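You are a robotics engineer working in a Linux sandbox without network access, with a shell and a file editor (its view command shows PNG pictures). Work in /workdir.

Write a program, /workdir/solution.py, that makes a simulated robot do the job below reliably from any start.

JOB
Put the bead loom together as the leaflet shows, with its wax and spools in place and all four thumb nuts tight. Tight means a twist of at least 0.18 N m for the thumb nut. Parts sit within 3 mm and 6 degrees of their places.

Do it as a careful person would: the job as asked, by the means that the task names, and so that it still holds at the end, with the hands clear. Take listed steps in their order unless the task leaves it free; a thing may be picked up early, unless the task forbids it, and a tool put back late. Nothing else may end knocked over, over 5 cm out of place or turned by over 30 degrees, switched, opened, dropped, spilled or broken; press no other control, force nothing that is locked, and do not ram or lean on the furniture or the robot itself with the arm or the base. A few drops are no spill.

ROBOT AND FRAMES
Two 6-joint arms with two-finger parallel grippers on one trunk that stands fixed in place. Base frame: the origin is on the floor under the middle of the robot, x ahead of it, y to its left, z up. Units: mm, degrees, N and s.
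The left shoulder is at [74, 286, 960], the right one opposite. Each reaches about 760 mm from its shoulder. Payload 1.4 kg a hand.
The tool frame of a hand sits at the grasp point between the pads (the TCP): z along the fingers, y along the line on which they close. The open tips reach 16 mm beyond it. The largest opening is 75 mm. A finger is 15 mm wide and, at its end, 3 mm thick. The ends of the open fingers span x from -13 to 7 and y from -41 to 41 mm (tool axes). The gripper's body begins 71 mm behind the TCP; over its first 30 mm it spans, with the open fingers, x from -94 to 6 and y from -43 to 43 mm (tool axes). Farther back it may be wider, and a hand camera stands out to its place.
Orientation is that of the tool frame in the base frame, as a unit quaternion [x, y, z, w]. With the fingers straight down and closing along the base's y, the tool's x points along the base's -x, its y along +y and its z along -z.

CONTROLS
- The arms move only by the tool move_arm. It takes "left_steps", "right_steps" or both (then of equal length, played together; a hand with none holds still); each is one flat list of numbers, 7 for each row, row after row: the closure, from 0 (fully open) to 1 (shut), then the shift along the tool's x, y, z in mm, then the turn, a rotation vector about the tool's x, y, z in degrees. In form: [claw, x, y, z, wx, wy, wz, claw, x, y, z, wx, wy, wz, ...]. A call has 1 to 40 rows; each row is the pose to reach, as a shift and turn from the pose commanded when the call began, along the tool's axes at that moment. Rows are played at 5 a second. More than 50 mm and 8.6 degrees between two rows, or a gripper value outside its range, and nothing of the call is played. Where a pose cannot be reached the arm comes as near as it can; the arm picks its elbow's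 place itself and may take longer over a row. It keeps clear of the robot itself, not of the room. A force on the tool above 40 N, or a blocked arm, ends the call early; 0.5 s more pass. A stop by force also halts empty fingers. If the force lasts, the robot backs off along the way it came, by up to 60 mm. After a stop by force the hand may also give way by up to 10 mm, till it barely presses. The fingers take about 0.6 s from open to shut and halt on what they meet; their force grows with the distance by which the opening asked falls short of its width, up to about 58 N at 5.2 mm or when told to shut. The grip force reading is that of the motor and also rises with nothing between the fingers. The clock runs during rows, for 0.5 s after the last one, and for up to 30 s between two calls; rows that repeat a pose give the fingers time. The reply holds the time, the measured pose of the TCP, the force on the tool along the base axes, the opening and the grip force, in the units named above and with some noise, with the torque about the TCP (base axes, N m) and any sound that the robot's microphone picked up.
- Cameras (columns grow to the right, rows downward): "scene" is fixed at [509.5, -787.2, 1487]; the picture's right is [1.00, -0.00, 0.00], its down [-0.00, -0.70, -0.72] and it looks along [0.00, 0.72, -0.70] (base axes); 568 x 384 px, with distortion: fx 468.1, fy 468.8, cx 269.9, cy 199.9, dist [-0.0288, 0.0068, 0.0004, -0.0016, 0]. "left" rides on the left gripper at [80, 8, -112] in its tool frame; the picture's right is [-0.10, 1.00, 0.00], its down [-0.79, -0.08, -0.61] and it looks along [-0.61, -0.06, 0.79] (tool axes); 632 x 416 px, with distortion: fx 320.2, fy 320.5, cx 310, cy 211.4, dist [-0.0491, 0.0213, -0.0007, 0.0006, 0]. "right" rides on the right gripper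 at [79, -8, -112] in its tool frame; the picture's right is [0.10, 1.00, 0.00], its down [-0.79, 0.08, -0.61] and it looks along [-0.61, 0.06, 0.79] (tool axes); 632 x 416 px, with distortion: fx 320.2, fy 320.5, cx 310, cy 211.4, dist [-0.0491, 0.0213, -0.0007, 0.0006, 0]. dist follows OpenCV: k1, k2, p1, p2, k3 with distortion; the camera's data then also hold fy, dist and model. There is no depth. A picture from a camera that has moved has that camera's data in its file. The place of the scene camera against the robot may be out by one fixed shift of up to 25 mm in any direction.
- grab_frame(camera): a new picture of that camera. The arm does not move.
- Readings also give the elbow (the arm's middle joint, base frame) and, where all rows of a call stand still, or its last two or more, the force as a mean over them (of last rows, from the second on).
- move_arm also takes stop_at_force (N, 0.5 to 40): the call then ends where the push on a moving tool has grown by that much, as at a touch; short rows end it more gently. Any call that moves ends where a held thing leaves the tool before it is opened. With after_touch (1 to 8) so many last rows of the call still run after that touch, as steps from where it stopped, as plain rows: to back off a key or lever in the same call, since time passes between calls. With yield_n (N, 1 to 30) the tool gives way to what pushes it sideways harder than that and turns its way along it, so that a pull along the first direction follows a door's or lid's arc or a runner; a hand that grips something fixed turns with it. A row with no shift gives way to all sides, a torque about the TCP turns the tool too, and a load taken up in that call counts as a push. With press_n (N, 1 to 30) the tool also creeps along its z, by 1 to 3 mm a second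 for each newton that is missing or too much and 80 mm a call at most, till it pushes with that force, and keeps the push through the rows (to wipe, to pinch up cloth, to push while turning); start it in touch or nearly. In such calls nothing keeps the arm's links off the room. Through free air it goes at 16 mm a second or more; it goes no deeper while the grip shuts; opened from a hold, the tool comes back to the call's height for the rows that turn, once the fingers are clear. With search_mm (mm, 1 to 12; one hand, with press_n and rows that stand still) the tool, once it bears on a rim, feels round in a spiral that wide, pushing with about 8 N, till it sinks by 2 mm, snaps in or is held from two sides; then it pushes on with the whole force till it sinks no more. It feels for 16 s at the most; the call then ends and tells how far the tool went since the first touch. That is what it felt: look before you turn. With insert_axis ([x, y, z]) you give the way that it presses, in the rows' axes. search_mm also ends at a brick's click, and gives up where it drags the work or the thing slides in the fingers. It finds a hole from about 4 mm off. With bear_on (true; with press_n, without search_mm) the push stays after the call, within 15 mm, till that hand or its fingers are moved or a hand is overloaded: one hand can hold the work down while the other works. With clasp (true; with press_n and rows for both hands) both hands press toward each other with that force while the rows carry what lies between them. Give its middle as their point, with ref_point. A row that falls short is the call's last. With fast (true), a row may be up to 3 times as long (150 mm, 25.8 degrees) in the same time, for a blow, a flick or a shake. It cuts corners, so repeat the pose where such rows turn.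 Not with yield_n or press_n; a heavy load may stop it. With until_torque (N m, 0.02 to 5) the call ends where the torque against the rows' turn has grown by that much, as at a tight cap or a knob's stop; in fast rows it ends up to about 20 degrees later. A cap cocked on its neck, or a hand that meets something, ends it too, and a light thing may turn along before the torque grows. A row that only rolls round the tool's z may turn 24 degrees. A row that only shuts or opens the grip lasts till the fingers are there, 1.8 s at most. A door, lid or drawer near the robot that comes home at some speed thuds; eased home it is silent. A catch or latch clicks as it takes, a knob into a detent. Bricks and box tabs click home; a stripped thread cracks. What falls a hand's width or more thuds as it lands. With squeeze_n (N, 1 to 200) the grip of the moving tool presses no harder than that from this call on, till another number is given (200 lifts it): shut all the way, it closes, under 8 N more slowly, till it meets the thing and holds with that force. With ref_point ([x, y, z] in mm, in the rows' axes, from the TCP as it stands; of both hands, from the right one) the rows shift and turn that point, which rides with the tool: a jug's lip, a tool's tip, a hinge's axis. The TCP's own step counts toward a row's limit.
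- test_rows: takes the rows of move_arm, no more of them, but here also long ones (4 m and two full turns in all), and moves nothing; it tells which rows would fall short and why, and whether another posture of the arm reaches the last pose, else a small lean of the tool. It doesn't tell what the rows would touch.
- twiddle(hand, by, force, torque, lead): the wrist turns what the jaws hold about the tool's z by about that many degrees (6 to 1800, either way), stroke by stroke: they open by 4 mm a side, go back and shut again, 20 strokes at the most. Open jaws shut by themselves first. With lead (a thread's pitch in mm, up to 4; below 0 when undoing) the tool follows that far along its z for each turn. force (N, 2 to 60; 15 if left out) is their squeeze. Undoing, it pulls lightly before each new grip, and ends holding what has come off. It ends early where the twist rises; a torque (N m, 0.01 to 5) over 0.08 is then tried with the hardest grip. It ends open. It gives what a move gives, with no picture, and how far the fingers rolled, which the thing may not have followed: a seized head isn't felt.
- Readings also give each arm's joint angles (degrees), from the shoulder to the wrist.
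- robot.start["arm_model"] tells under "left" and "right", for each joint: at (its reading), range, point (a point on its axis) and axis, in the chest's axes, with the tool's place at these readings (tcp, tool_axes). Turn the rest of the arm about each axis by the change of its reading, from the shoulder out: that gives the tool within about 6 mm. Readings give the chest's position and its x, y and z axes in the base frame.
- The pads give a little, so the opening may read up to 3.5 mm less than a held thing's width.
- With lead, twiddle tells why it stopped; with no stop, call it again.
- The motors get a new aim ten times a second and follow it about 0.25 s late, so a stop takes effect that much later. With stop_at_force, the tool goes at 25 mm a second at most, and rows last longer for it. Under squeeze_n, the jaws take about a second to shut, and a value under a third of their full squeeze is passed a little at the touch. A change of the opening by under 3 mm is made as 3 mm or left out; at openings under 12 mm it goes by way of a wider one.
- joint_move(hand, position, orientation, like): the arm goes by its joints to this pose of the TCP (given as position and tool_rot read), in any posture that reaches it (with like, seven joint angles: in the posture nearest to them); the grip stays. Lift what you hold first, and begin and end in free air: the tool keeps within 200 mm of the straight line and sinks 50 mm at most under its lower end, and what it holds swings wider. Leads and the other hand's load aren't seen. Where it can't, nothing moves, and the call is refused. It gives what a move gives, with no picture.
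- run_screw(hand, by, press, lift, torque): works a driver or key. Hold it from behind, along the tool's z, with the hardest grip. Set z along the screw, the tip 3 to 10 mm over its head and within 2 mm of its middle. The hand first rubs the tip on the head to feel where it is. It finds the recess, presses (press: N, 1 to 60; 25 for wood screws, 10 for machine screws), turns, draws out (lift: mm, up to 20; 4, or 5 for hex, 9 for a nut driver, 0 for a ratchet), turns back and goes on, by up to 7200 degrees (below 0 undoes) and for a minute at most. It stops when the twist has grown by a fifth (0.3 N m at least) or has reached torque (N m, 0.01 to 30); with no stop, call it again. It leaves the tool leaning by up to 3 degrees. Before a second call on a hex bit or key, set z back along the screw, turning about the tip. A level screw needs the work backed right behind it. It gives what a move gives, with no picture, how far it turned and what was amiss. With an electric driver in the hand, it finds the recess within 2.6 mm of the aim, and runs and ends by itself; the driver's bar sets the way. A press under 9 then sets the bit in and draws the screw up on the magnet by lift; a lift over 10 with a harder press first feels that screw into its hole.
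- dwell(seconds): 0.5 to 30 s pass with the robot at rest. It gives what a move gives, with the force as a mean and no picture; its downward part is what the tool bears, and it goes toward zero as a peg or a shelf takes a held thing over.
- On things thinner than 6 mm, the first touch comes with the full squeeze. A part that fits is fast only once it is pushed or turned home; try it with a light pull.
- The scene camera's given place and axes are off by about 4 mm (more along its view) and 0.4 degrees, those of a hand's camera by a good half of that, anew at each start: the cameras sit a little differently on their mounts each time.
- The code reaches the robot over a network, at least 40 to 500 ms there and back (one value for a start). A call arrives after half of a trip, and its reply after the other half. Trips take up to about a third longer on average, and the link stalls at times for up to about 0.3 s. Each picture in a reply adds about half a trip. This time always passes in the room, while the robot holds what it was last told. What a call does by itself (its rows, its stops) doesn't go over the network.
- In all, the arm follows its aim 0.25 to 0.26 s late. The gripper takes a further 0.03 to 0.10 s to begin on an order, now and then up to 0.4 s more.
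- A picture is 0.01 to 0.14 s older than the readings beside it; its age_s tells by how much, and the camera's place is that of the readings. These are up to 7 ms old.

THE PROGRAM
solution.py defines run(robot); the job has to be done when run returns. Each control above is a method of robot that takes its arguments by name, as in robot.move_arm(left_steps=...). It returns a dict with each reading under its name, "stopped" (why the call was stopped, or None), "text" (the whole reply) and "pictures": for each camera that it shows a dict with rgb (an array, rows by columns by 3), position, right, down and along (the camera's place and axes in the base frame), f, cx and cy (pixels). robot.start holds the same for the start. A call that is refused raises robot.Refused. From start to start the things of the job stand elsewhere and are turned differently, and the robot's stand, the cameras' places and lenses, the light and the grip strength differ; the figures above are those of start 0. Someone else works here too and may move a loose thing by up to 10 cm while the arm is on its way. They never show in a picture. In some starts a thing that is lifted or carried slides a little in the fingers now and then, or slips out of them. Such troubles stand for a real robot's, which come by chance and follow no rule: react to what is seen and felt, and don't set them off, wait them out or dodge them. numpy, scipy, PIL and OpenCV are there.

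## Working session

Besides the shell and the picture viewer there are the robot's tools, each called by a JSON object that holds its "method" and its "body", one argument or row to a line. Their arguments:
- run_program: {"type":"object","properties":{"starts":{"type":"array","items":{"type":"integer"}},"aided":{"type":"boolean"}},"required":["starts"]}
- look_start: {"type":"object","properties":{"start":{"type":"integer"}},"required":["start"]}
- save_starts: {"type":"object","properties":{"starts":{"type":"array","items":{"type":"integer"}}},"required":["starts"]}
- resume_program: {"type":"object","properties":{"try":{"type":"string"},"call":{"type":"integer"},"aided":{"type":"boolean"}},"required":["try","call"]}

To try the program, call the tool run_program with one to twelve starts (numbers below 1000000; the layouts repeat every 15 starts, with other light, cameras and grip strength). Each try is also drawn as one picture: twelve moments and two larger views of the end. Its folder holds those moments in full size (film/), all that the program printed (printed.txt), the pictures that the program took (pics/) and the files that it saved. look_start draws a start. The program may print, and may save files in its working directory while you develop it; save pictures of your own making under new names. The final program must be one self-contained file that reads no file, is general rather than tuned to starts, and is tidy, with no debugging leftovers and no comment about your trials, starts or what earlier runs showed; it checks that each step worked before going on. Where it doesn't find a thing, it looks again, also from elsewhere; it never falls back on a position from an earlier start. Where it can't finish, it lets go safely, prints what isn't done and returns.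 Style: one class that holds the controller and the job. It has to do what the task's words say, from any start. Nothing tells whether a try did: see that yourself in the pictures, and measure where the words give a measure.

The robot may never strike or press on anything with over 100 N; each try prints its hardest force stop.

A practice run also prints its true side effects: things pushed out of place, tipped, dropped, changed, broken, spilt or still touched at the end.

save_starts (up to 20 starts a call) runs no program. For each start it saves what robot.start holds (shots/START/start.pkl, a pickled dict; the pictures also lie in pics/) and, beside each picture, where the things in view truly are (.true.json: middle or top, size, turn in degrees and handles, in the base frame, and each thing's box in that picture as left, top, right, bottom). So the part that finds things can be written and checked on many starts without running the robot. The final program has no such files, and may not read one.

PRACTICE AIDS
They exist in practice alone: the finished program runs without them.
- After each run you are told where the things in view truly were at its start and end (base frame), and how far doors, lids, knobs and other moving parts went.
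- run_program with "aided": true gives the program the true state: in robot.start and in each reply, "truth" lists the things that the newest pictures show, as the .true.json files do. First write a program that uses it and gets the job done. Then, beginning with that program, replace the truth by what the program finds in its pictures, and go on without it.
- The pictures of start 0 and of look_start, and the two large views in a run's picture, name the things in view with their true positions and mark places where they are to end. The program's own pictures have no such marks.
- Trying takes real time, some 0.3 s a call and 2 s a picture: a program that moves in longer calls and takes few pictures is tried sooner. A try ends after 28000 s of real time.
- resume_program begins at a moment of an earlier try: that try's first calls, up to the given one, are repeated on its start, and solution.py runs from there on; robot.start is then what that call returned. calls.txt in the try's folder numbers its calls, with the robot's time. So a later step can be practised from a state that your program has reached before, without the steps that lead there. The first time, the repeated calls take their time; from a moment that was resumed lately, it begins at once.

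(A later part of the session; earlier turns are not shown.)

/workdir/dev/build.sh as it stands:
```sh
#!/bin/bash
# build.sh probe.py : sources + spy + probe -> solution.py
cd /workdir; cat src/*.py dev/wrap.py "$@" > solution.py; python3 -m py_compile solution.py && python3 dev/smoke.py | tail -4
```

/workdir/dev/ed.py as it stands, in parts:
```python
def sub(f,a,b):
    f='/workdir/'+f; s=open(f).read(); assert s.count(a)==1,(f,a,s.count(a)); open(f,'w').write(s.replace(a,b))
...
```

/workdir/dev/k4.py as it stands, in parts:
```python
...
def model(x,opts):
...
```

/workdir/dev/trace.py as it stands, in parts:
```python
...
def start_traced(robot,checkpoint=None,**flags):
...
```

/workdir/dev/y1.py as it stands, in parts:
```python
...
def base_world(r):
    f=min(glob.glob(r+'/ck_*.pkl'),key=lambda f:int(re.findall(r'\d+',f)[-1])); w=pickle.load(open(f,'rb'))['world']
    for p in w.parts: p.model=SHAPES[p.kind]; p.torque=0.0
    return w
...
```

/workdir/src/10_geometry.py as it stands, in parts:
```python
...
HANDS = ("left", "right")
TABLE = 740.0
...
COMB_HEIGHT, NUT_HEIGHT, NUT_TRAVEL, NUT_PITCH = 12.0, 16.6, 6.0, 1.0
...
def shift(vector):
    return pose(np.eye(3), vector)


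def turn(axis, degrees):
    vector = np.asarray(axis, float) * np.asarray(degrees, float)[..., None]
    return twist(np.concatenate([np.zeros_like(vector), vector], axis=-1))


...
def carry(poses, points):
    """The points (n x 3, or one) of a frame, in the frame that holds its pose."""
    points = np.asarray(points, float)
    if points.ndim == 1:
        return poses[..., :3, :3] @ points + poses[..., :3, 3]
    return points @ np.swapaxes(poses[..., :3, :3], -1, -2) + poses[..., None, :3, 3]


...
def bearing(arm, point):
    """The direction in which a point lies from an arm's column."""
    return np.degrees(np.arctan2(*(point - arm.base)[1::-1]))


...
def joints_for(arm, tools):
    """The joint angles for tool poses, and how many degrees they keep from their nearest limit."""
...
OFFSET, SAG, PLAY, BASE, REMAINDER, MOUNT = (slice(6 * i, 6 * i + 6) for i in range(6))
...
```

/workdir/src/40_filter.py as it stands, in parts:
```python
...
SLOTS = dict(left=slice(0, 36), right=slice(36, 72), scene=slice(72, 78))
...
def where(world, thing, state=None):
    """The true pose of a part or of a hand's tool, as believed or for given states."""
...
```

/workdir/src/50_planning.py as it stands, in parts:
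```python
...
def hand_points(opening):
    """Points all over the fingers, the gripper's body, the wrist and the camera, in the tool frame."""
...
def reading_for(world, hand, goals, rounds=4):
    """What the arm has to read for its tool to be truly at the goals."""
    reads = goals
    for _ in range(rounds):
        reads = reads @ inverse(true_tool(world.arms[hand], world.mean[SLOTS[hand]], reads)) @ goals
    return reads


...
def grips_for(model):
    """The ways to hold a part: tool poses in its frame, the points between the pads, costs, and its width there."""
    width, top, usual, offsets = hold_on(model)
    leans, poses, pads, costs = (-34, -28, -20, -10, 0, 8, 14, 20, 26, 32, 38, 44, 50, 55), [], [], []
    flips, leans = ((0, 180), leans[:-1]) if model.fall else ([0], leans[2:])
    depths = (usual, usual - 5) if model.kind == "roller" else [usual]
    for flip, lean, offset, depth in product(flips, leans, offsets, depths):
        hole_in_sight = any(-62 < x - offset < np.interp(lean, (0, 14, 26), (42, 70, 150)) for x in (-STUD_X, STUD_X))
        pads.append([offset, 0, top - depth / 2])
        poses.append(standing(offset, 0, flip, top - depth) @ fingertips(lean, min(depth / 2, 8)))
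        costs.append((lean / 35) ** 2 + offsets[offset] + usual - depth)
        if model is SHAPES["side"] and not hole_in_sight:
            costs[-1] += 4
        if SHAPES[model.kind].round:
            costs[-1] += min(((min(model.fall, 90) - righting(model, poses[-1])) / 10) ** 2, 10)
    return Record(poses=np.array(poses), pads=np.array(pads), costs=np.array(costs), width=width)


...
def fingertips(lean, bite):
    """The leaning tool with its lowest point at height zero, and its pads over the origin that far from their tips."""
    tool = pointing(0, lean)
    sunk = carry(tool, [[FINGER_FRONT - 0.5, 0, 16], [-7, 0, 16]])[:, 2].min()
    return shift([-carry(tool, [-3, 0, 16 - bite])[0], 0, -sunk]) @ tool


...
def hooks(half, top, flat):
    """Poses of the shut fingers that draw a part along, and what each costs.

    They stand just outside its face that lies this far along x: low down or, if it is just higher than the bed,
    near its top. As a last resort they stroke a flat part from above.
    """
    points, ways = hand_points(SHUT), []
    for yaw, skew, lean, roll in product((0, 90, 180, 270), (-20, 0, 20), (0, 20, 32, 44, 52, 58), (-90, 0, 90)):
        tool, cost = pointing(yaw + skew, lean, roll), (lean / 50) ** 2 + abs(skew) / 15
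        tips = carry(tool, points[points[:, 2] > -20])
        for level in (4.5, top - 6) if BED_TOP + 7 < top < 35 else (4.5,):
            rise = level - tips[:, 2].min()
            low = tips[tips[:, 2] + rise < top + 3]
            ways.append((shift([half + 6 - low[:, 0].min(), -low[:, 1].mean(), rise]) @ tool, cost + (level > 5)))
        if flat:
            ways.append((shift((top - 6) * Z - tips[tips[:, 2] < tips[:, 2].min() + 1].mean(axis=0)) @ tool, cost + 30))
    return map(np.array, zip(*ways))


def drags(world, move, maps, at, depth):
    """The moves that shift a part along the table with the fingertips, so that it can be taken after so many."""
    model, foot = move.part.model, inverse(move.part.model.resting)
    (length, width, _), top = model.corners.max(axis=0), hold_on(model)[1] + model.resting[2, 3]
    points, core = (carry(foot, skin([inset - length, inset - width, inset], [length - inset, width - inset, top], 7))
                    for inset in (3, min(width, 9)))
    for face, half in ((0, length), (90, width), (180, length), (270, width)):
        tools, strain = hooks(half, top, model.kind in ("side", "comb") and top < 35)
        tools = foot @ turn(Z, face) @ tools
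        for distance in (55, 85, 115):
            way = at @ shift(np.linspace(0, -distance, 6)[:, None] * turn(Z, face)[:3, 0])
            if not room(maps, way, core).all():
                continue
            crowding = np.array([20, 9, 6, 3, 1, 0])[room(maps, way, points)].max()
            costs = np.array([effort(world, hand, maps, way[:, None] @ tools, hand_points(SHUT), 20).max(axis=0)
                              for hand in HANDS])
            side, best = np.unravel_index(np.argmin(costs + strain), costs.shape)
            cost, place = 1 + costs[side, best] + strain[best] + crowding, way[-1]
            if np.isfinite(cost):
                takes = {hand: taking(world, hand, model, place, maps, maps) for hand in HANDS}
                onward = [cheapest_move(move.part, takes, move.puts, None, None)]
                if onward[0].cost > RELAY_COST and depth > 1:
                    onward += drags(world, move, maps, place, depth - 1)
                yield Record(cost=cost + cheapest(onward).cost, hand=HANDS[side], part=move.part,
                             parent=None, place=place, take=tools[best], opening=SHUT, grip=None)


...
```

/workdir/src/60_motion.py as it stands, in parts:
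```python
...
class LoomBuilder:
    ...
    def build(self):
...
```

```bash
cd /workdir/dev; cat > /tmp/a1.py <<'E'
import sys; sys.path.insert(0,'/workdir/dev')
from y1 import *
w=pickle.load(open('/workdir/runs/061_start150/ck_608.pkl','rb'))['world']
arm=w.arms['right']; print(arm.base, arm.limits.T, w.mean[SLOTS['right']])
for xy in ((765,-185),(776,-264)):
    p=np.array([*xy,TABLE]); b=bearing(arm,p); print(xy,'dist',np.linalg.norm((p-arm.base)[:2]))
    for lean in (38,44,50,55,58,62,66):
        tool=shift(p)@turn(Z,b)@shift((NUT_HEIGHT-11)*Z)@fingertips(lean,5.5)
        j,s=joints_for(arm,tool); r=reading_for(w,'right',tool); j2,s2=joints_for(arm,r)
        print(lean,j.round(),round(float(s),1),'read',j2.round(),round(float(s2),1),'lowest non finger',(carry(tool,hand_points(45.)[hand_points(45.)[:,2]<-70])[:,2].min()-TABLE).round())
E
python3 /tmp/a1.py
```

```text
[  60.2 -300.2  919. ] [[-148.  -88.    2.  -88.    2. -118.]
 [ 173.  118.  175.   88.  178.  118.]] [-0.7  0.6 -0.6  0.6  0.1 -0.4  0.   0.   0.1  0.   0.1  0.1  0.   0.2  0.2  0.   0.3  0.1  3.7  1.  -0.6  0.3 -0.9  0.4 -0.  -0.  -0.   0.   0.  -0.   4.1 -0.4 -1.1 -0.2  0.1 -0.1]
(765, -185) dist 714.1290915345768
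38 [ 9. 88. 14. 40. 90. -0.] -31.5 read [10. 87. 14. 40. 90.  0.] -31.7 lowest non finger 48.0
44 [ 9. 89. 14. 33. 90. -0.] -25.4 read [10. 89. 14. 32. 90.  0.] -25.8 lowest non finger 32.0
50 [ 9. 91. 14. 25. 90. -0.] -17.4 read [10. 90. 14. 24. 90.  0.] -18.0 lowest non finger 17.0
55 [ 9. 86. 27. 12. 90. -0.] 1.6 read [ 9. 84. 31.  9. 90.  0.] 3.8 lowest non finger 3.0
58 [ 9. 82. 38.  2. 90.  0.] 7.3 read [ 9. 81. 41. -0. 90.  0.] 8.7 lowest non finger -4.0
62 [ 9. 79. 47. -9. 90.  0.] 11.7 read [  9.  78.  49. -10.  90.   0.] 12.8 lowest non finger -15.0
66 [  9.  78.  53. -18.  90.   0.] 14.7 read [  9.  77.  55. -19.  90.   0.] 15.7 lowest non finger -25.0
(776, -264) dist 716.6935965780634
38 [ 3. 88. 14. 40. 90. -0.] -32.0 read [ 4. 87. 14. 40. 90.  0.] -32.3 lowest non finger 48.0
44 [ 3. 89. 14. 33. 90. -0.] -26.2 read [ 4. 89. 14. 32. 90.  0.] -26.5 lowest non finger 32.0
50 [ 3. 91. 14. 25. 90. -0.] -18.7 read [ 4. 90. 14. 24. 90.  0.] -19.2 lowest non finger 17.0
55 [ 3. 90. 20. 15. 90. -0.] -1.6 read [ 3. 87. 26. 11. 90.  0.] 1.3 lowest non finger 3.0
58 [ 3. 83. 36.  3. 90.  0.] 5.9 read [ 3. 82. 39.  1. 90.  0.] 7.4 lowest non finger -4.0
62 [ 3. 80. 45. -8. 90.  0.] 10.7 read [ 3. 79. 47. -9. 90.  0.] 11.9 lowest non finger -15.0
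66 [  3.  79.  52. -17.  90.   0.] 13.9 read [  3.  78.  53. -18.  90.   0.] 14.9 lowest non finger -25.0
```

```bash
cd /workdir/dev; cat ed.py; cat resume.py; cat > /tmp/a2.py <<'E'
import sys; sys.path.insert(0,'/workdir/dev')
from y1 import *
out={}
for r in sorted(glob.glob('/workdir/runs/0[3-6]*')):
    try: w=base_world(r)
    except Exception: continue
    s=int(r.split('start')[1].split('_')[0])
    for k in ('nut','wax','spool'):
        d=[min(np.linalg.norm((where(w,p)[:3,3]-w.arms[h].base-w.mean[SLOTS[h]][BASE][:3])[:2]) for h in HANDS) for p in w.parts if p.kind==k and p.known and p.parent is None]
        if d and max(d)>660: out[(k,s%15,s)]=round(max(d))
print(sorted(out.items()))
E
python3 /tmp/a2.py 2>&1 | tail -5
```

```text
def sub(f,a,b):
    f='/workdir/'+f; s=open(f).read(); assert s.count(a)==1,(f,a,s.count(a)); open(f,'w').write(s.replace(a,b))
def between(f,a,b,new):
    f='/workdir/'+f; s=open(f).read(); i=s.index(a); j=s.index(b,i+1); open(f,'w').write(s[:i]+new+s[j:])
G,S,M,F,P,O,T='src/10_geometry.py','src/20_shapes.py','src/30_matching.py','src/40_filter.py','src/50_planning.py','src/60_motion.py','dev/trace.py'
def main(robot): start_traced(robot,'/workdir/runs/059_start135/ck_637.pkl',patience=6,skip_turning=True).build()
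[(('nut', 0, 30), 711), (('nut', 0, 45), 713), (('nut', 0, 60), 713), (('nut', 0, 75), 712), (('nut', 0, 90), 713), (('nut', 0, 105), 712), (('nut', 0, 135), 713), (('nut', 0, 150), 707), (('spool', 3, 33), 672), (('spool', 3, 48), 671), (('spool', 3, 63), 672), (('spool', 3, 78), 673), (('spool', 3, 93), 672), (('spool', 3, 108), 674), (('spool', 3, 138), 673), (('spool', 3, 153), 674)]
```

```bash
cd /workdir/runs; for r in $(ls -d 0[3-6]*_start{30,45,60,75,90,105,120,135} 2>/dev/null); do grep -H -A3 "TAKE nut.* at \[ 7[0-9][0-9]\|DRAG.* at \[ 7[5-9][0-9]. -1" $r/trace.txt 2>/dev/null | grep "TAKE\|DRAG\|reached\|taken\|Setback" | cut -c1-210; done
```

```text
035_start30/trace.txt:[543 1058s] TAKE nut right cost 7.9 lean 55 grip [-10.   0.  20.] askew  at [ 763. -184.  740.] -> seat [80. 50.] true ([760.0, -183.0, 748.0], -40.0, 0)
035_start30/trace.txt-[552 1073s]   reached in 4 nut69 err [-0.9 -0.5 -3.6] elbow 34
043_start45/trace.txt:[368 805s] TAKE nut right cost 7.1 lean 55 grip [-10.   0.  20.] askew  at [ 762. -184.  740.] -> seat [80. 50.] true ([760.0, -183.0, 748.0], -40.0, 0)
043_start45/trace.txt-[376 826s]   reached in 2 nut61 err [-0.4 -0.5 -0.7] elbow 36
044_start60/trace.txt:[599 995s] TAKE nut right cost 7.8 lean 55 grip [-10.   0.  20.] askew  at [ 764. -186.  740.] -> seat [80. 50.] true ([760.0, -183.0, 748.0], -40.0, 0)
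044_start60/trace.txt-[606 1009s]   reached in 2 nut66 err [ 0.6  0.4 -0.6] elbow 33
053_start75/trace.txt:[595 1024s] TAKE nut right cost 7.1 lean 55 grip [-10.   0.  20.] askew  at [ 762. -186.  740.] -> seat [80. 50.] true ([760.0, -183.0, 748.0], -40.0, 0)
053_start75/trace.txt-[605 1043s]   reached in 4 nut74 err [-1.8 -0.3 -3.7] elbow 35
055_start90/trace.txt:[305 545s] TAKE nut right cost 12.5 lean 55 grip [-10.   0.  20.] askew  at [ 763. -184.  740.] -> SPOT [ 477. -397.] true ([760.0, -183.0, 748.0], -40.0, 0)
055_start90/trace.txt-[311 559s]   reached in 2 nut71 err [-0.3 -0.8  1.4] elbow 37
055_start90/trace.txt-[314 562s]   taken, width 25.7 ([756.0, -184.0, 782.0], -39.0, 1)
059_start135/trace.txt:[298 634s] TAKE nut right cost 13.4 lean 55 grip [-10.   0.  20.] askew  at [ 764. -183.  740.] -> SPOT [ 524. -262.] true ([760.0, -183.0, 748.0], -40.0, 0)
059_start135/trace.txt-[305 652s]   reached in 2 nut67 err [-0.1  0.2 -1.1] elbow 35
```

```bash
cd /workdir; rm -rf /tmp/src_bak_c13; cp -r src /tmp/src_bak_c13; cd dev; python3 - <<'E'
from ed import *
sub(P,'(0, 20, 32, 44, 52, 58), (-90, 0, 90))','(0, 20, 32, 44, 52, 58, 64), (-90, 0, 90))')
sub(P,'hooks(half, top, model.kind in ("side", "comb") and top < 35)','hooks(half, top, top < 35 and (model.round or model.kind in ("side", "comb")))')
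E
grep -n '"nut"' ../src/20_shapes.py; cat > resume.py <<'E'
_hooks=hooks
def hooks(half,top,flat):
    t,c=_hooks(half,top,flat); return t,np.where(c>29,c-30,c+50)
def main(robot): start_traced(robot,'/workdir/runs/061_start150/ck_608.pkl',patience=3,skip_turning=True).build()
E
cd ..; dev/build.sh dev/trace.py dev/resume.py; sed -n 1,140p src/20_shapes.py
```

```text
real time 4 cpu 4
smoke ok


# --------------------------------------------------------------------------------------- shapes

def shape(colours, body, boxes=(), rods=(), lines=(), circles=(), lean=0.0):
    """A part's model: solid boxes (low, high) and rods (end, end, radius), and the edges to look for.

    The body (half length, half width, bottom, top) gives the points that have to show the part's
    colours, and round it pairs of points of which at least one must not. Resting is its pose on a level top.
    """
    def arrays(items):
        return [[np.array(value, float) for value in item] for item in items]

    def outline(grow, z):
        if model.round:
            return ring(z * Z, Z, length + grow, 14)[0]
        x, y = length + grow, width + grow
        points = [[u, sign * y, z] for sign in (-1, 1) for u in np.linspace(-x, x, 8)]
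        points += [[sign * x, v, z] for sign in (-1, 1) for v in np.linspace(-y, y, 5)[1:-1]]
        return carry(turn(X, lean), points)

    length, width, bottom, top = body
    model = Record(colours=colours, body=body, round=length == width, lines=arrays(lines), circles=arrays(circles),
                   boxes=[(np.minimum(a, b), np.maximum(a, b)) for a, b in arrays(boxes)], rods=arrays(rods),
                   resting=np.eye(4), fall=0, spin=0, lie=np.eye(4))
    margin = 2.0 + width / 25
    model.inside = np.vstack([outline(-margin, top - 1), outline(-margin, bottom + 1)[::2],
                              outline(-0.6 * width, top)[::2]])
    model.around = np.stack([outline(margin, bottom), outline(margin, top)])
    model.hulls = [box_corners(low, high) for low, high in model.boxes]
    model.hulls += [np.vstack([ring(end, unit(b - a), radius, 16)[0] for end in (a, b)]) for a, b, radius in model.rods]
    model.hulls = model.hulls or [outline(0, top)]
    model.corners = np.vstack(model.hulls)
    return model


def moved(model, at):
    """A model's edges and solids at another pose; its boxes come out right for quarter turns only."""
    return dict(lines=[carry(at, line) for line in model.lines],
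                circles=[(carry(at, centre), at[:3, :3] @ axis, radius) for centre, axis, radius in model.circles],
                rods=[(*carry(at, [a, b]), radius) for a, b, radius in model.rods],
                boxes=[np.sort(carry(at, box), axis=0) for box in model.boxes],
                hulls=hulls_at(model, at))


def hulls_at(model, at):
    """The convex pieces of a model at this pose."""
    return [carry(at, hull) for hull in model.hulls]


def joined(model, other, at):
    """A model with another fixed to it."""
    pieces = {name: getattr(model, name) + items for name, items in moved(other, at).items()}
    return changed(model, colours=model.colours + " " + other.colours, **pieces)


def grounded(at, points):
    """The pose, shifted so that the lowest of its points is at height zero."""
    return shift(-carry(at, points)[:, 2].min() * Z) @ at


def tipped(model, fall, spin=0):
    """The model of a part that has fallen over and spun by these angles; its lie is the upright model's pose in it."""
    toppled = turn(Z, spin) @ turn(Y if model.round else X, fall) @ shift(-np.mean(model.body[2:]) * Z)
    lie = grounded(toppled, model.corners)
    corners = carry(lie, model.corners)
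    low, high = corners.min(axis=0), corners.max(axis=0)
    box = shape(model.colours, (*np.round((high - low)[:2] / 2, 1), 0, high[2]))
    return changed(model, **moved(model, lie), corners=corners, body=box.body, round=model.round and fall == 180,
                   inside=carry(lie, model.inside), around=box.around + (low + high) * [0.5, 0.5, 0],
                   fall=fall, spin=spin, lie=lie)


def box_corners(low, high):
    return np.array([[x, y, z] for x in (low[0], high[0]) for y in (low[1], high[1]) for z in (low[2], high[2])], float)


def box_edges(low, high):
    corners = box_corners(low, high)
    return [(corners[i], corners[i + bit]) for i in range(8) for bit in (1, 2, 4) if not i & bit]


def skin(low, high, spacing):
    """Points on the faces of a box."""
    axes = [np.linspace(a, b, 2 + int((b - a) / spacing)) for a, b in zip(low, high)]
    grid = np.stack(np.meshgrid(*axes), axis=-1).reshape(-1, 3)
    return grid[(np.isclose(grid, low) | np.isclose(grid, high)).any(axis=1)]


def ring(centre, axis, radius, count):
    """Points round a circle, and its direction at each."""
    first = unit(np.cross(axis, X if abs(axis[0]) < 0.7 else Y))
    angles = np.arange(count)[:, None] * 2 * np.pi / count
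    spokes = np.cos(angles) * first + np.sin(angles) * np.cross(axis, first)
    return centre + radius * spokes, np.cross(axis, spokes)


def build_shapes():
    """The models of all parts. Long parts lie along their x; all but the roller have z = 0 below."""
    both = (-1, 1)
    posts = [([i * STUD_X, j * STUD_Y], STUD_TOP - 0.8, 2.9) for i in both for j in both]
    posts += [([i * PEG_X, 0], PEG_TOP - 0.6, 2.9) for i in both]
    slab = ([-150, -70, 0], [150, 70, BED_TOP - 1.5])
    bed = shape("brown", (150, 70, 0, BED_TOP), [slab],
                [([*at, BED_TOP], [*at, top], radius) for at, top, radius in posts], box_edges(*slab),
                [([*at, top], Z, radius) for at, top, radius in posts]
                + [((RING_TOP - 0.8) * Z, Z, radius) for radius in (17.1, 19.4)])

    inner, outer, top, half = NOTCH_X - 5.7, NOTCH_X + 5.7, SIDE_HEIGHT, 9.15
    profile = [(138, 0), (138, top - 6), (132, top), (outer + 2, top), (outer, top - 3), (outer, NOTCH_FLOOR),
               (inner, NOTCH_FLOOR), (inner, top - 3), (inner - 2, top)]
    profile += [(-x, z) for x, z in reversed(profile)]
    side = shape("pale", (138, half, 0, top),
                 [([-138, -half, 0], [138, half, NOTCH_FLOOR]), ([-inner, -half, 0], [inner, half, top - 3]),
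                  ([2 - inner, -half, 0], [inner - 2, half, top])]
                 + [([i * near, -half, 0], [i * far, half, high]) for i in both
                    for near, far, high in ((outer, 138, top - 6), (outer + 2, 132, top))],
                 lines=[([x, j * half, z], [u, j * half, w]) for j in both
                        for (x, z), (u, w) in zip(profile, profile[1:] + profile[:1])]
                 + [([x, -half, z], [x, half, z]) for x, z in profile],
                 circles=[([i * STUD_X, 0, top], Z, 3.8) for i in both])

    top = COMB_HEIGHT - 0.7
    bar = ([-62, -11, 0], [62, 11, top])
    comb = shape("brown", (62, 11, 0, top), [bar], [([-30, 0, top + 3], [30, 0, top + 3], 3.0)], box_edges(*bar),
                 [([i * STUD_Y, 0, top], Z, 3.6) for i in both])
    turned = ((-39.0, 39.0, 13.0), (39.0, 40.0, 12.0), (40.0, 62.0, 4.3), (62.0, 72.0, 9.3), (63.7, 70.3, 11.0))
    turned += tuple((-b, -a, radius) for a, b, radius in turned[1:])
    roller = shape("pale", (39.4, 11, -5, 5), rods=[(a * X, b * X, radius) for a, b, radius in turned],
                   circles=[(i * x * X, X, r) for i in both
                            for x, r in ((39, 13), (40, 12), (63.7, 11), (70.3, 11), (72, 9.3))])
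    roller.resting = shift(13 * Z)
    board = ([-85, -62, 0], [85, 62, 6.4])
    rest = shape("pale", (85, 62, 0, 6.4),
                 [board] + [([i * 46, j * REST_AXLE_X + k * 6, 6], [i * 54, j * REST_AXLE_X + k * 12, 26])
                            for i in both for j in both for k in both], lines=box_edges(*board))
    nut = shape("yellow white", (13, 13, 6.4, 16.3),
                rods=[(0 * Z, 7.4 * Z, 7.2), (7.4 * Z, 15.3 * Z, 13.4), (15.3 * Z, 16.2 * Z, 12.6)],
                circles=[(z * Z, Z, r) for z, r in ((0, 3.4), (0, 6.9), (7.4, 13.4),
                                                    (15.3, 13.5), (16.2, 12.6), (16.2, 3.1))])
```

{"method": "resume_program", "body": {
  "try": "061_start150",
  "call": 608,
  "aided": true
}}

```text
start 150: the program ran to its end; ended at 1700 s after 255 calls; force stops 0; side effects: none; picture: runs/062_start150/film.png
truly, at the start (base frame, mm): loom bed middle [443.0, -31.0, 784.0], turned -47.0 degrees; thread wax middle [547.0, -338.0, 750.0], turned -149.0 degrees; warp spool middle [621.0, -196.0, 760.0], turned -11.0 degrees; loom side middle [507.0, 104.0, 763.0], turned 126.0 degrees; warp roller middle [222.0, 193.0, 763.0], turned -70.0 degrees; comb bar middle [729.0, -364.0, 749.0], turned -179.0 degrees; warp spool middle [603.0, -286.0, 760.0], turned -105.0 degrees; loom side middle [540.0, 189.0, 763.0], turned -46.0 degrees; warp roller middle [243.0, 136.0, 763.0], turned -70.0 degrees; comb bar middle [671.0, -89.0, 749.0], turned -132.0 degrees; thumb nut middle [299.0, -42.0, 748.0], turned -47.0 degrees; thumb nut middle [310.0, -118.0, 748.0], turned 111.0 degrees; thumb nut middle [448.0, -235.0, 748.0], turned 70.0 degrees; thumb nut middle [760.0, -183.0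, 748.0], turned -40.0 degrees; sealed bead pot middle [389.0, 615.0, 779.0], turned -45.0 degrees; sealed bead pot middle [459.0, 559.0, 779.0], turned -45.0 degrees
truly, at the end (base frame, mm): loom bed middle [443.0, -31.0, 784.0], turned -48.0 degrees; thread wax middle [442.0, -31.0, 768.0], turned -113.0 degrees; warp spool middle [475.0, -68.0, 778.0], turned 15.0 degrees; loom side middle [406.0, -65.0, 781.0], turned 132.0 degrees; warp roller middle [363.0, 55.0, 789.0], turned -48.0 degrees; comb bar middle [496.0, -91.0, 813.0], turned -47.0 degrees; warp spool middle [409.0, 5.0, 778.0], turned -69.0 degrees; loom side middle [480.0, 2.0, 781.0], turned -48.0 degrees; warp roller middle [522.0, -119.0, 789.0], turned -48.0 degrees; comb bar middle [389.0, 27.0, 813.0], turned -48.0 degrees; thumb nut middle [426.0, 62.0, 824.0], turned 110.0 degrees; thumb nut middle [352.0, -5.0, 824.0], turned -72.0 degrees; thumb nut middle [459.0, -124.0, 824.0], turned -134.0 degrees; thumb nut middle [534.0, -57.0, 824.0], turned -10.0 degrees; sealed bead pot middle [389.0, 615.0, 779.0], turned -45.0 degrees; sealed bead pot middle [459.0, 559.0, 779.0], turned -45.0 degrees
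Setback: a nut can't be found.
Setback: the nut stands elsewhere.
The loom is assembled.
real time 692 cpu 66
```

```bash
cd /workdir; grep -v "stroke\|CHECKPOINT" runs/062_start150/trace.txt | cut -c1-230 | head -70
```

```text
RESUMED 608
[608 0s] DRAG right cost 5.0 lean 52 at [ 765. -185.  740.] -> [ 650. -185.] joints [ 7. 79. 48.  2. 96. 95.] true ([760.0, -183.0, 748.0], -40.0, 0)
[614 1189s]       settled in 3 F [-1.6, -0.6, -1.2]
[619 1195s]   reached in 4 nut65 err [3.6 2.  6.3] elbow 51
[621 1201s] SEARCH nut [([426.0, 62.0, 824.0], 110.0, 0), ([352.0, -5.0, 824.0], -72.0, 0), ([459.0, -124.0, 824.0], -134.0, 0), ([731.0, -185.0, 750.0], -69.0, 47)]
[682 1358s]   searched [] [([426.0, 62.0, 824.0], 110.0, 0), ([352.0, -5.0, 824.0], -72.0, 0), ([459.0, -124.0, 824.0], -134.0, 0), ([731.0, -185.0, 750.0], -69.0, 47)]
Setback: a nut can't be found.
[682 1358s] SEARCH nut [([426.0, 62.0, 824.0], 110.0, 0), ([352.0, -5.0, 824.0], -72.0, 0), ([459.0, -124.0, 824.0], -134.0, 0), ([731.0, -185.0, 750.0], -69.0, 47)]
      find nut 1s (50, '', [[-1.0, 0.0, -0.0, 731.0], [-0.0, -1.0, 0.0, -187.0], [-0.0, 0.0, 1.0, 753.0], [0.0, 0.0, 0.0, 1.0]], 'tilt 0', 'd 362 s 0.65 q 1.58', True)
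      find nut 2s (50, '', [[-1.0, -0.0, 0.0, 733.0], [0.0, -1.0, -0.0, -190.0], [0.0, 0.0, 1.0, 752.0], [0.0, 0.0, 0.0, 1.0]], 'tilt 0', 'd 229 s 0.63 q 1.63', True)
[686 1366s]   searched [(50, [733.0, -190.0, 740.0], 171, None)] [([426.0, 62.0, 824.0], 110.0, 0), ([352.0, -5.0, 824.0], -72.0, 0), ([459.0, -124.0, 824.0], -134.0, 0), ([731.0, -185.0, 750.0], -69.0, 47)]
[686 1366s] TAKE nut50 right cost 4.7 lean 50 grip [ 8. -0. 22.] askew [-0.  0.] at [ 733. -190.  740.] -> SPOT  true ([731.0, -185.0, 750.0], -69.0, 47)
[691 1379s]       settled in 3 F [15.4, 4.2, -1.7]
Setback: the nut stands elsewhere.
[693 1383s] TAKE nut50 right cost 5.5 lean 50 grip [ 8. -0. 22.] askew [-0.  0.] at [ 734. -188.  740.] -> SPOT  true ([731.0, -185.0, 750.0], -69.0, 47)
[697 1391s]       settled in 2 F [0.2, -0.1, -0.2]
[700 1395s]   reached in 2 nut61 err [-0.6  0.9 -0.5] elbow 43
[703 1399s]     load 0.62/108  in hand [-0.8 -0.2  2.1 -0.5 -1.4  0.4] rel  bed None ([725.0, -187.0, 792.0], -70.0, 46)
[703 1399s]   taken, width 26.0 ([725.0, -187.0, 792.0], -70.0, 46)
[703 1399s] SET ASIDE right
[705 1404s]     load 0.68/108  in hand  rel [21.2 -0.9 17.7] a1.0 bed 0.39 ([519.0, -252.0, 780.0], 37.0, 2)
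[707 1408s]     load 0.60/107  in hand  rel [ 7.  -1.   5.7] a1.1 bed 0.38 ([518.0, -252.0, 762.0], 37.0, 2)
[708 1410s]       down shake 0.0 [2.9 1.4 3.9] a0.2 F [0.5, -0.3, 0.7] ([520.0, -250.0, 757.0], 37.0, 1)
[709 1412s]       down shake 0.0 [0.6 0.1 0.6] a0.2 F [0.2, 0.5, 2.0] ([519.0, -252.0, 754.0], 37.0, 1)
[712 1415s]   released bed41 ([519.0, -251.0, 748.0], 37.0, 0) bed [([443.0, -31.0, 784.0], -48.0, 0)]
[712 1415s] SEARCH nut [([426.0, 62.0, 824.0], 110.0, 0), ([352.0, -5.0, 824.0], -72.0, 0), ([459.0, -124.0, 824.0], -134.0, 0), ([519.0, -251.0, 748.0], 37.0, 0)]
      find nut 1s (0, '', [[1.0, -0.0, 0.0, 521.0], [0.0, 1.0, -0.0, -255.0], [-0.0, 0.0, 1.0, 751.0], [0.0, 0.0, 0.0, 1.0]], 'tilt 0', 'd 311 s 0.64 q 1.64', True)
      find nut 1s (0, '', [[1.0, -0.0, 0.0, 522.0], [0.0, 1.0, 0.0, -256.0], [-0.0, -0.0, 1.0, 751.0], [0.0, 0.0, 0.0, 1.0]], 'tilt 0', 'd 222 s 0.65 q 1.65', True)
[716 1424s]   searched [(0, [522.0, -256.0, 740.0], 0, None)] [([426.0, 62.0, 824.0], 110.0, 0), ([352.0, -5.0, 824.0], -72.0, 0), ([459.0, -124.0, 824.0], -134.0, 0), ([519.0, -251.0, 748.0], 37.0, 0)]
[716 1424s] TAKE nut right cost 1.7 lean 20 grip [-6.  0. 23.] askew  at [ 522. -256.  740.] -> seat [80. 50.] true ([519.0, -251.0, 748.0], 37.0, 0)
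[722 1437s]   reached in 2 bed51 nut69 err [1.  0.7 0.8] elbow 93
[725 1441s]     load 0.67/108  in hand [ 0.5  0.   1.3 -0.3  1.2  0. ] rel [ 133.3 -144.8  -43.3] a1.9 bed 0.52 ([515.0, -252.0, 787.0], 37.0, 1)
[725 1441s]   taken, width 26.0 ([515.0, -252.0, 787.0], 37.0, 1)
[727 1445s]     load 0.64/108  in hand [ 0.5  0.1  1.4 -0.3  1.3  0. ] rel [ 0.5 -0.1 31.6] a0.5 bed 0.61 ([531.0, -58.0, 864.0], 61.0, 1)
[729 1452s]       settled in 2 F [0.4, -0.3, -0.9]
[730 1452s]     load 0.69/108  in hand [ 0.5  0.   1.4 -0.3  1.2  0. ] rel [-1.3 -1.1 14. ] a0.4 bed 0.60 ([529.0, -58.0, 846.0], 62.0, 1)
[731 1454s]       down shake 0.0 [-0.4  2.9 11. ] a0.4 F [-13.3, -6.6, -2.0] ([532.0, -56.0, 843.0], 62.0, 2)
[732 1455s]       down shake 0.0 [-0.1  0.7  7. ] a0.1 F [-0.5, 0.0, 0.7] ([531.0, -57.0, 839.0], 62.0, 1)
[733 1457s]       down shake 0.0 [ 0.2 -0.1  4.5] a0.2 F [3.4, 1.5, 1.0] ([530.0, -58.0, 836.0], 62.0, 1)
[734 1458s]       down shake 0.0 [0.  0.1 4.2] a0.2 F [2.8, 1.7, 2.1] ([530.0, -58.0, 836.0], 62.0, 1)
[735 1460s]       down shake 0.925 [0.5 2.4 0.9] a1.0 F [-1.7, -0.8, -1.1] ([533.0, -57.0, 833.0], 65.0, 0)
[736 1460s]     load 0.64/107  in hand [ 0.6  0.1  1.5 -0.3  2.1  0. ] rel [0.6 2.7 0.7] a0.2 bed 0.60 ([533.0, -57.0, 833.0], 65.0, 0)
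[739 1465s]   seat nut True 0.70/134 [ 0.2  1.7 -0.8] a1.4
[739 1465s]   released bed60 nut70 ([533.0, -56.0, 830.0], 74.0, 0) bed [([443.0, -31.0, 784.0], -48.0, 0)]
[739 1465s] TIGHTEN ([533.0, -56.0, 830.0], 74.0, 0)
[745 1476s]   reached in 2 bed50 res72 nut65 err [-1.   0.5 -1.8] elbow 54
[751 1488s]   reached in 2 bed51 res76 nut69 err [0.4 0.6 1.6] elbow 54
[757 1499s]   reached in 2 bed51 res76 nut70 err [-1.1  0.  -2.5] elbow 54
[763 1511s]   reached in 2 bed51 res72 nut69 err [0.5 1.4 1.2] elbow 54
[769 1521s]   reached in 2 bed52 res78 nut68 err [ 0.4 -0.  -0.2] elbow 55
[775 1532s]   reached in 2 bed52 res77 nut71 err [-0.3  0.1  0.7] elbow 55
[781 1543s]   reached in 2 bed51 res74 nut70 err [-0.2 -0.3 -1.9] elbow 54
[787 1554s]   reached in 2 bed51 res77 nut71 err [-0.5 -0.8 -1.1] elbow 54
[793 1567s]   reached in 2 bed52 res78 nut69 err [ 0.7 -0.1  1.4] elbow 54
[799 1578s]   reached in 2 bed51 res76 nut71 err [-0.7 -0.3 -0.2] elbow 54
[805 1590s]   reached in 2 bed51 res76 nut72 err [-0.8  0.2 -2.1] elbow 54
[811 1601s]   reached in 2 bed51 res78 nut69 err [ 0.7 -0.2  1. ] elbow 54
[817 1613s]   reached in 2 bed52 res76 nut71 err [-0.8 -0.6 -1.8] elbow 55
[825 1627s]   reached in 4 bed52 res75 nut70 err [-0.3 -0.4 -1.8] elbow 55
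[831 1638s]   reached in 2 bed52 res75 nut71 err [-0.5 -0.6 -0.5] elbow 55
[837 1650s]   reached in 2 bed52 res78 nut72 err [-0.2 -0.  -1.3] elbow 55
[843 1661s]   reached in 2 bed52 res72 nut72 err [0.6 0.5 0.4] elbow 54
[849 1672s]   reached in 2 bed51 res76 nut71 err [-1.  -0.2 -2.5] elbow 55
      [243] move_arm stopped in row 6 (right hand): the torque grew by the amount asked; the commanded pose is now the measured one ['stopped in row 6 (right hand): the torque grew by the amount asked; the commanded pose is now th
[856 1685s]   reached in 3 bed53 res68 nut72 err [0.4 0.3 1.9] elbow 52
Thumb nut tight: 6.4 turns, 0.32 N m at the wrist.
[861 1692s]   tightened 2304.0 ([534.0, -57.0, 824.0], -10.0, 0) PAST SEAT 84.0 bed [([443.0, -31.0, 784.0], -48.0, 0)]
The loom is assembled.
```

```bash
cd /workdir/dev; python3 - <<'E'
from ed import *
sub(P,'38, 44, 50, 55), [], [], []','38, 44, 50, 55, 57), [], [], []')
sub(P,'((0, 180), leans[:-1])','((0, 180), leans[:-2])')
sub(P,'''        hole_in_sight = any(''','''        bite, depth = min(depth / 2, 8), depth - 1.5 * max(lean - 55, 0)
        hole_in_sight = any(''')
sub(P,'fingertips(lean, min(depth / 2, 8)))','fingertips(lean, bite))')
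sub(P,'''    """The ways to hold a part: tool poses in its frame, the points between the pads, costs, and its width there."""''','''    """The ways to hold a part: tool poses in its frame, the points between the pads, costs, and its width there.

    The flattest grip is shallower, to keep the camera off the table.
    """''')
E
cd ..; grep -n "" runs/061_start140/trace.txt | sed -n 3,62p | cut -c1-200
```

```text
3:[16 32s] TAKE wax right cost 1.6 lean 26 grip [-7.  0. 26.] askew  at [ 611. -466.  740.] -> seat [0. 0.] true ([608.0, -461.0, 750.0], -80.0, 0)
4:[22 44s]   reached in 2 sid77 spo75 wax73 err [ 0.6 -0.1  0.9] elbow 60
5:[25 48s]     load 0.76/110  in hand [ 3.6  0.1  7.   0.3 -1.   0. ] rel [-292.7 -205.3   25. ] a0.5 bed None ([606.0, -461.0, 793.0], -80.0, 1)
6:[25 48s]   taken, width 31.2 ([606.0, -461.0, 793.0], -80.0, 1)
7:[27 54s]     load 0.74/110  in hand [ 3.3  0.1  7.2  0.3 -0.9  0. ] rel [ 1.3  1.5 34.2] a0.3 bed 0.39 ([467.0, -136.0, 803.0], -39.0, 1)
8:[29 58s]     load 0.74/110  in hand [ 3.1  0.1  7.3  0.2 -0.6  0. ] rel [-2.9  1.7 17.9] a0.7 bed 0.66 ([467.0, -137.0, 786.0], -39.0, 1)
9:[31 61s]     load 0.76/110  in hand [ 3.   0.1  7.4  0.2 -0.6  0. ] rel [-0.6 -0.5 17.7] a0.1 bed 0.67 ([469.0, -135.0, 786.0], -39.0, 1)
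10:[32 63s]       down shake 0.0 [ 0.8 -0.6 12.2] a0.1 F [-1.8, -0.6, 0.1] ([470.0, -135.0, 781.0], -39.0, 0)
11:[33 64s]       down shake 0.0 [ 0.5 -0.3  7.7] a0.2 F [0.2, 0.1, 1.2] ([470.0, -135.0, 776.0], -39.0, 0)
12:[34 65s]       down shake 0.0 [1.2 0.2 4.7] a0.3 F [2.2, -0.6, 1.0] ([470.0, -135.0, 773.0], -39.0, 0)
13:[35 66s]       down shake 0.0 [ 0.8 -0.7  4.1] a0.4 F [0.1, 0.3, 3.9] ([470.0, -135.0, 773.0], -39.0, 0)
14:[36 68s]       down shake 0.925 [ 1.4 -2.1  4.4] a1.0 F [-1.2, -1.2, 3.6] ([472.0, -134.0, 773.0], -38.0, 1)
15:[37 68s]     load 0.75/110  in hand [ 2.9  0.1  7.3  0.2 -0.4  0. ] rel [ 1.2 -2.8  4.9] a0.9 bed 0.65 ([472.0, -134.0, 773.0], -38.0, 1)
16:[38 71s]       down shake 1.05 [ 1.3 -2.5  4.9] a1.5 F [-1.6, -0.2, 3.4] ([472.0, -134.0, 773.0], -39.0, 2)
17:[38 71s]   LOWER FAILED
18:[40 73s]     load 0.77/110  in hand [ 2.8  0.1  7.5  0.2 -0.6  0. ] rel [ 0.4 -1.8 20.9] a1.4 bed 0.66 ([471.0, -134.0, 789.0], -39.0, 1)
19:[42 76s]     load 0.76/110  in hand [ 2.7  0.1  7.5  0.2 -0.6  0. ] rel [ 0.2 -1.1 18.2] a0.4 bed 0.67 ([470.0, -134.0, 786.0], -39.0, 0)
20:[43 78s]       down shake 0.0 [ 1.4 -0.8 13.9] a0.3 F [5.5, 0.8, -0.1] ([471.0, -134.0, 782.0], -39.0, 0)
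21:[44 80s]       down shake 0.0 [-0.9  0.7  9.3] a0.3 F [-0.6, 0.6, 1.2] ([469.0, -135.0, 778.0], -39.0, 0)
22:[45 81s]       down shake 0.0 [-0.3  0.5  4.9] a0.3 F [-0.5, 0.5, 1.1] ([469.0, -135.0, 773.0], -39.0, 0)
23:[46 82s]       down shake 0.0 [0.2 0.  4.4] a0.2 F [-1.6, -1.4, 4.0] ([470.0, -135.0, 773.0], -39.0, 0)
24:[47 84s]       down shake 0.925 [ 1.1 -2.5  4.1] a0.6 F [-7.0, -1.8, 5.2] ([472.0, -134.0, 773.0], -39.0, 0)
25:[48 84s]     load 0.75/110  in hand [ 2.7  0.1  7.5  0.2 -0.4  0. ] rel [ 1.2 -2.6  4.9] a0.5 bed 0.65 ([472.0, -134.0, 773.0], -39.0, 0)
26:[49 87s]       down shake 1.05 [ 2.  -2.2  5.3] a1.0 F [-1.5, -0.3, 3.3] ([472.0, -133.0, 773.0], -39.0, 1)
27:[49 87s]   LOWER FAILED
28:[51 89s]     load 0.77/110  in hand [ 2.7  0.1  7.6  0.2 -0.6  0. ] rel [ 2.5 -2.8 20.8] a0.5 bed 0.68 ([470.0, -134.0, 789.0], -39.0, 0)
29:[53 92s]     load 0.73/110  in hand [ 2.6  0.1  7.6  0.1 -0.6  0. ] rel [ 1.  -0.1 18.8] a0.1 bed 0.68 ([468.0, -134.0, 787.0], -38.0, 0)
30:[54 94s]       down shake 0.0 [-0.5  0.7 12.8] a0.3 F [-0.7, -0.2, 0.9] ([467.0, -136.0, 781.0], -38.0, 0)
31:[55 95s]       down shake 0.0 [-0.2 -0.5  7.3] a0.3 F [-0.8, 0.2, -0.2] ([468.0, -135.0, 776.0], -38.0, 0)
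32:[56 96s]       down shake 0.0 [ 0.5 -1.4  4.4] a0.3 F [-0.5, 0.5, 1.9] ([469.0, -135.0, 773.0], -38.0, 0)
33:[57 97s]       down shake 0.0 [ 1.2 -1.2  4.3] a0.3 F [2.7, 1.2, 4.1] ([469.0, -135.0, 773.0], -38.0, 0)
34:[58 99s]       down shake 0.925 [ 1.3 -1.3  4.3] a1.0 F [-0.6, -0.2, 4.9] ([469.0, -135.0, 773.0], -38.0, 1)
35:[59 99s]     load 0.75/110  in hand [ 2.6  0.1  7.5  0.1 -0.4  0. ] rel [ 1.2 -1.8  5.1] a0.8 bed 0.64 ([469.0, -135.0, 773.0], -38.0, 1)
36:[60 102s]       down shake 1.05 [ 2.3 -0.9  5.6] a1.3 F [3.0, 1.7, 0.6] ([469.0, -135.0, 773.0], -39.0, 1)
37:[60 102s]   LOWER FAILED
38:[62 104s]     load 0.76/110  in hand [ 2.5  0.1  7.6  0.1 -0.6  0. ] rel [-3.2  2.7 20.7] a1.1 bed 0.65 ([468.0, -136.0, 788.0], -39.0, 1)
39:[64 107s]     load 0.75/110  in hand [ 2.5  0.1  7.7  0.1 -0.6  0. ] rel [ 0.4  0.6 17.7] a0.2 bed 0.67 ([471.0, -132.0, 786.0], -38.0, 0)
40:[65 110s]       down shake 0.0 [ 0.7 -1.1 12.5] a0.3 F [-1.4, -0.5, 1.0] ([472.0, -132.0, 781.0], -38.0, 0)
41:[66 111s]       down shake 0.0 [ 1.  -0.8  8.9] a0.4 F [0.0, 0.6, 0.5] ([472.0, -132.0, 777.0], -38.0, 0)
42:[67 112s]       down shake 0.0 [-0.3 -0.5  5.5] a0.5 F [0.7, 0.2, 1.0] ([472.0, -132.0, 774.0], -38.0, 0)
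43:[68 112s]       down shake 0.0 [-0.1 -0.8  4.5] a0.5 F [-5.8, -1.5, 5.1] ([472.0, -132.0, 773.0], -38.0, 0)
44:[69 115s]       down shake 0.925 [0.4 0.  4.6] a0.5 F [-7.7, -3.0, 4.5] ([472.0, -133.0, 773.0], -39.0, 1)
45:[70 115s]     load 0.76/109  in hand [ 2.5  0.1  7.6  0.1 -0.5  0. ] rel [ 0.7 -0.4  5.1] a0.5 bed 0.65 ([472.0, -133.0, 773.0], -39.0, 1)
46:[71 118s]       down shake 1.05 [ 0.3 -0.2  5.4] a0.6 F [-1.6, -0.8, 4.7] ([472.0, -133.0, 773.0], -39.0, 1)
47:[71 118s]   LOWER FAILED
48:[73 119s]     load 0.77/111  in hand [ 2.5  0.1  7.7  0.1 -0.6  0. ] rel [-0.5 -2.1 21.4] a0.4 bed 0.66 ([470.0, -133.0, 789.0], -39.0, 0)
49:[75 123s]     load 0.74/110  in hand [ 2.5  0.1  7.7  0.1 -0.7  0. ] rel [ 0.6 -1.2 18.9] a0.3 bed 0.67 ([470.0, -132.0, 787.0], -39.0, 0)
50:[76 125s]       down shake 0.0 [-0.4 -0.5 14.3] a0.3 F [1.0, 0.3, 0.9] ([469.0, -133.0, 782.0], -39.0, 0)
51:[77 126s]       down shake 0.0 [-1.6 -0.3  8.9] a0.1 F [2.7, 3.2, 0.5] ([468.0, -133.0, 777.0], -39.0, 0)
52:[78 127s]       down shake 0.0 [-0.6 -0.   4.7] a0.0 F [-2.6, -1.7, 3.0] ([469.0, -133.0, 773.0], -38.0, 0)
53:[79 128s]       down shake 0.0 [0.4 0.6 4.3] a0.0 F [-3.3, -1.3, 4.1] ([469.0, -133.0, 773.0], -38.0, 0)
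54:[80 130s]       down shake 0.925 [-0.2 -1.   4.6] a0.2 F [-2.8, 0.0, 4.7] ([469.0, -132.0, 773.0], -38.0, 0)
55:[81 130s]     load 0.76/110  in hand [ 2.4  0.1  7.6  0.2 -0.5  0. ] rel [ 0.8 -0.8  5. ] a0.1 bed 0.65 ([469.0, -132.0, 773.0], -38.0, 0)
56:[82 134s]       down shake 1.05 [ 1.  -0.6  5.1] a0.3 F [-0.1, 0.9, 5.8] ([469.0, -132.0, 773.0], -38.0, 0)
57:[82 134s]   LOWER FAILED
58:[84 135s]     load 0.74/110  in hand [ 2.4  0.1  7.7  0.1 -0.6  0. ] rel [ 2.7  3.6 21. ] a0.2 bed 0.66 ([467.0, -132.0, 789.0], -38.0, 0)
59:[86 138s]     load 0.76/110  in hand [ 2.4  0.1  7.7  0.1 -0.7  0. ] rel [-0.9 -1.6 19.1] a0.4 bed 0.68 ([472.0, -137.0, 787.0], -38.0, 0)
60:[87 140s]       down shake 0.0 [-0.3 -0.6 13.7] a0.1 F [-2.7, -1.4, 2.5] ([471.0, -137.0, 782.0], -39.0, 0)
61:[88 142s]       down shake 0.0 [0.2 0.2 8.8] a0.1 F [-0.7, 0.1, 1.2] ([471.0, -137.0, 777.0], -39.0, 0)
62:[89 142s]       down shake 0.0 [ 0.4 -1.   5.6] a0.2 F [-1.2, -0.4, 5.1] ([472.0, -136.0, 774.0], -39.0, 0)
```

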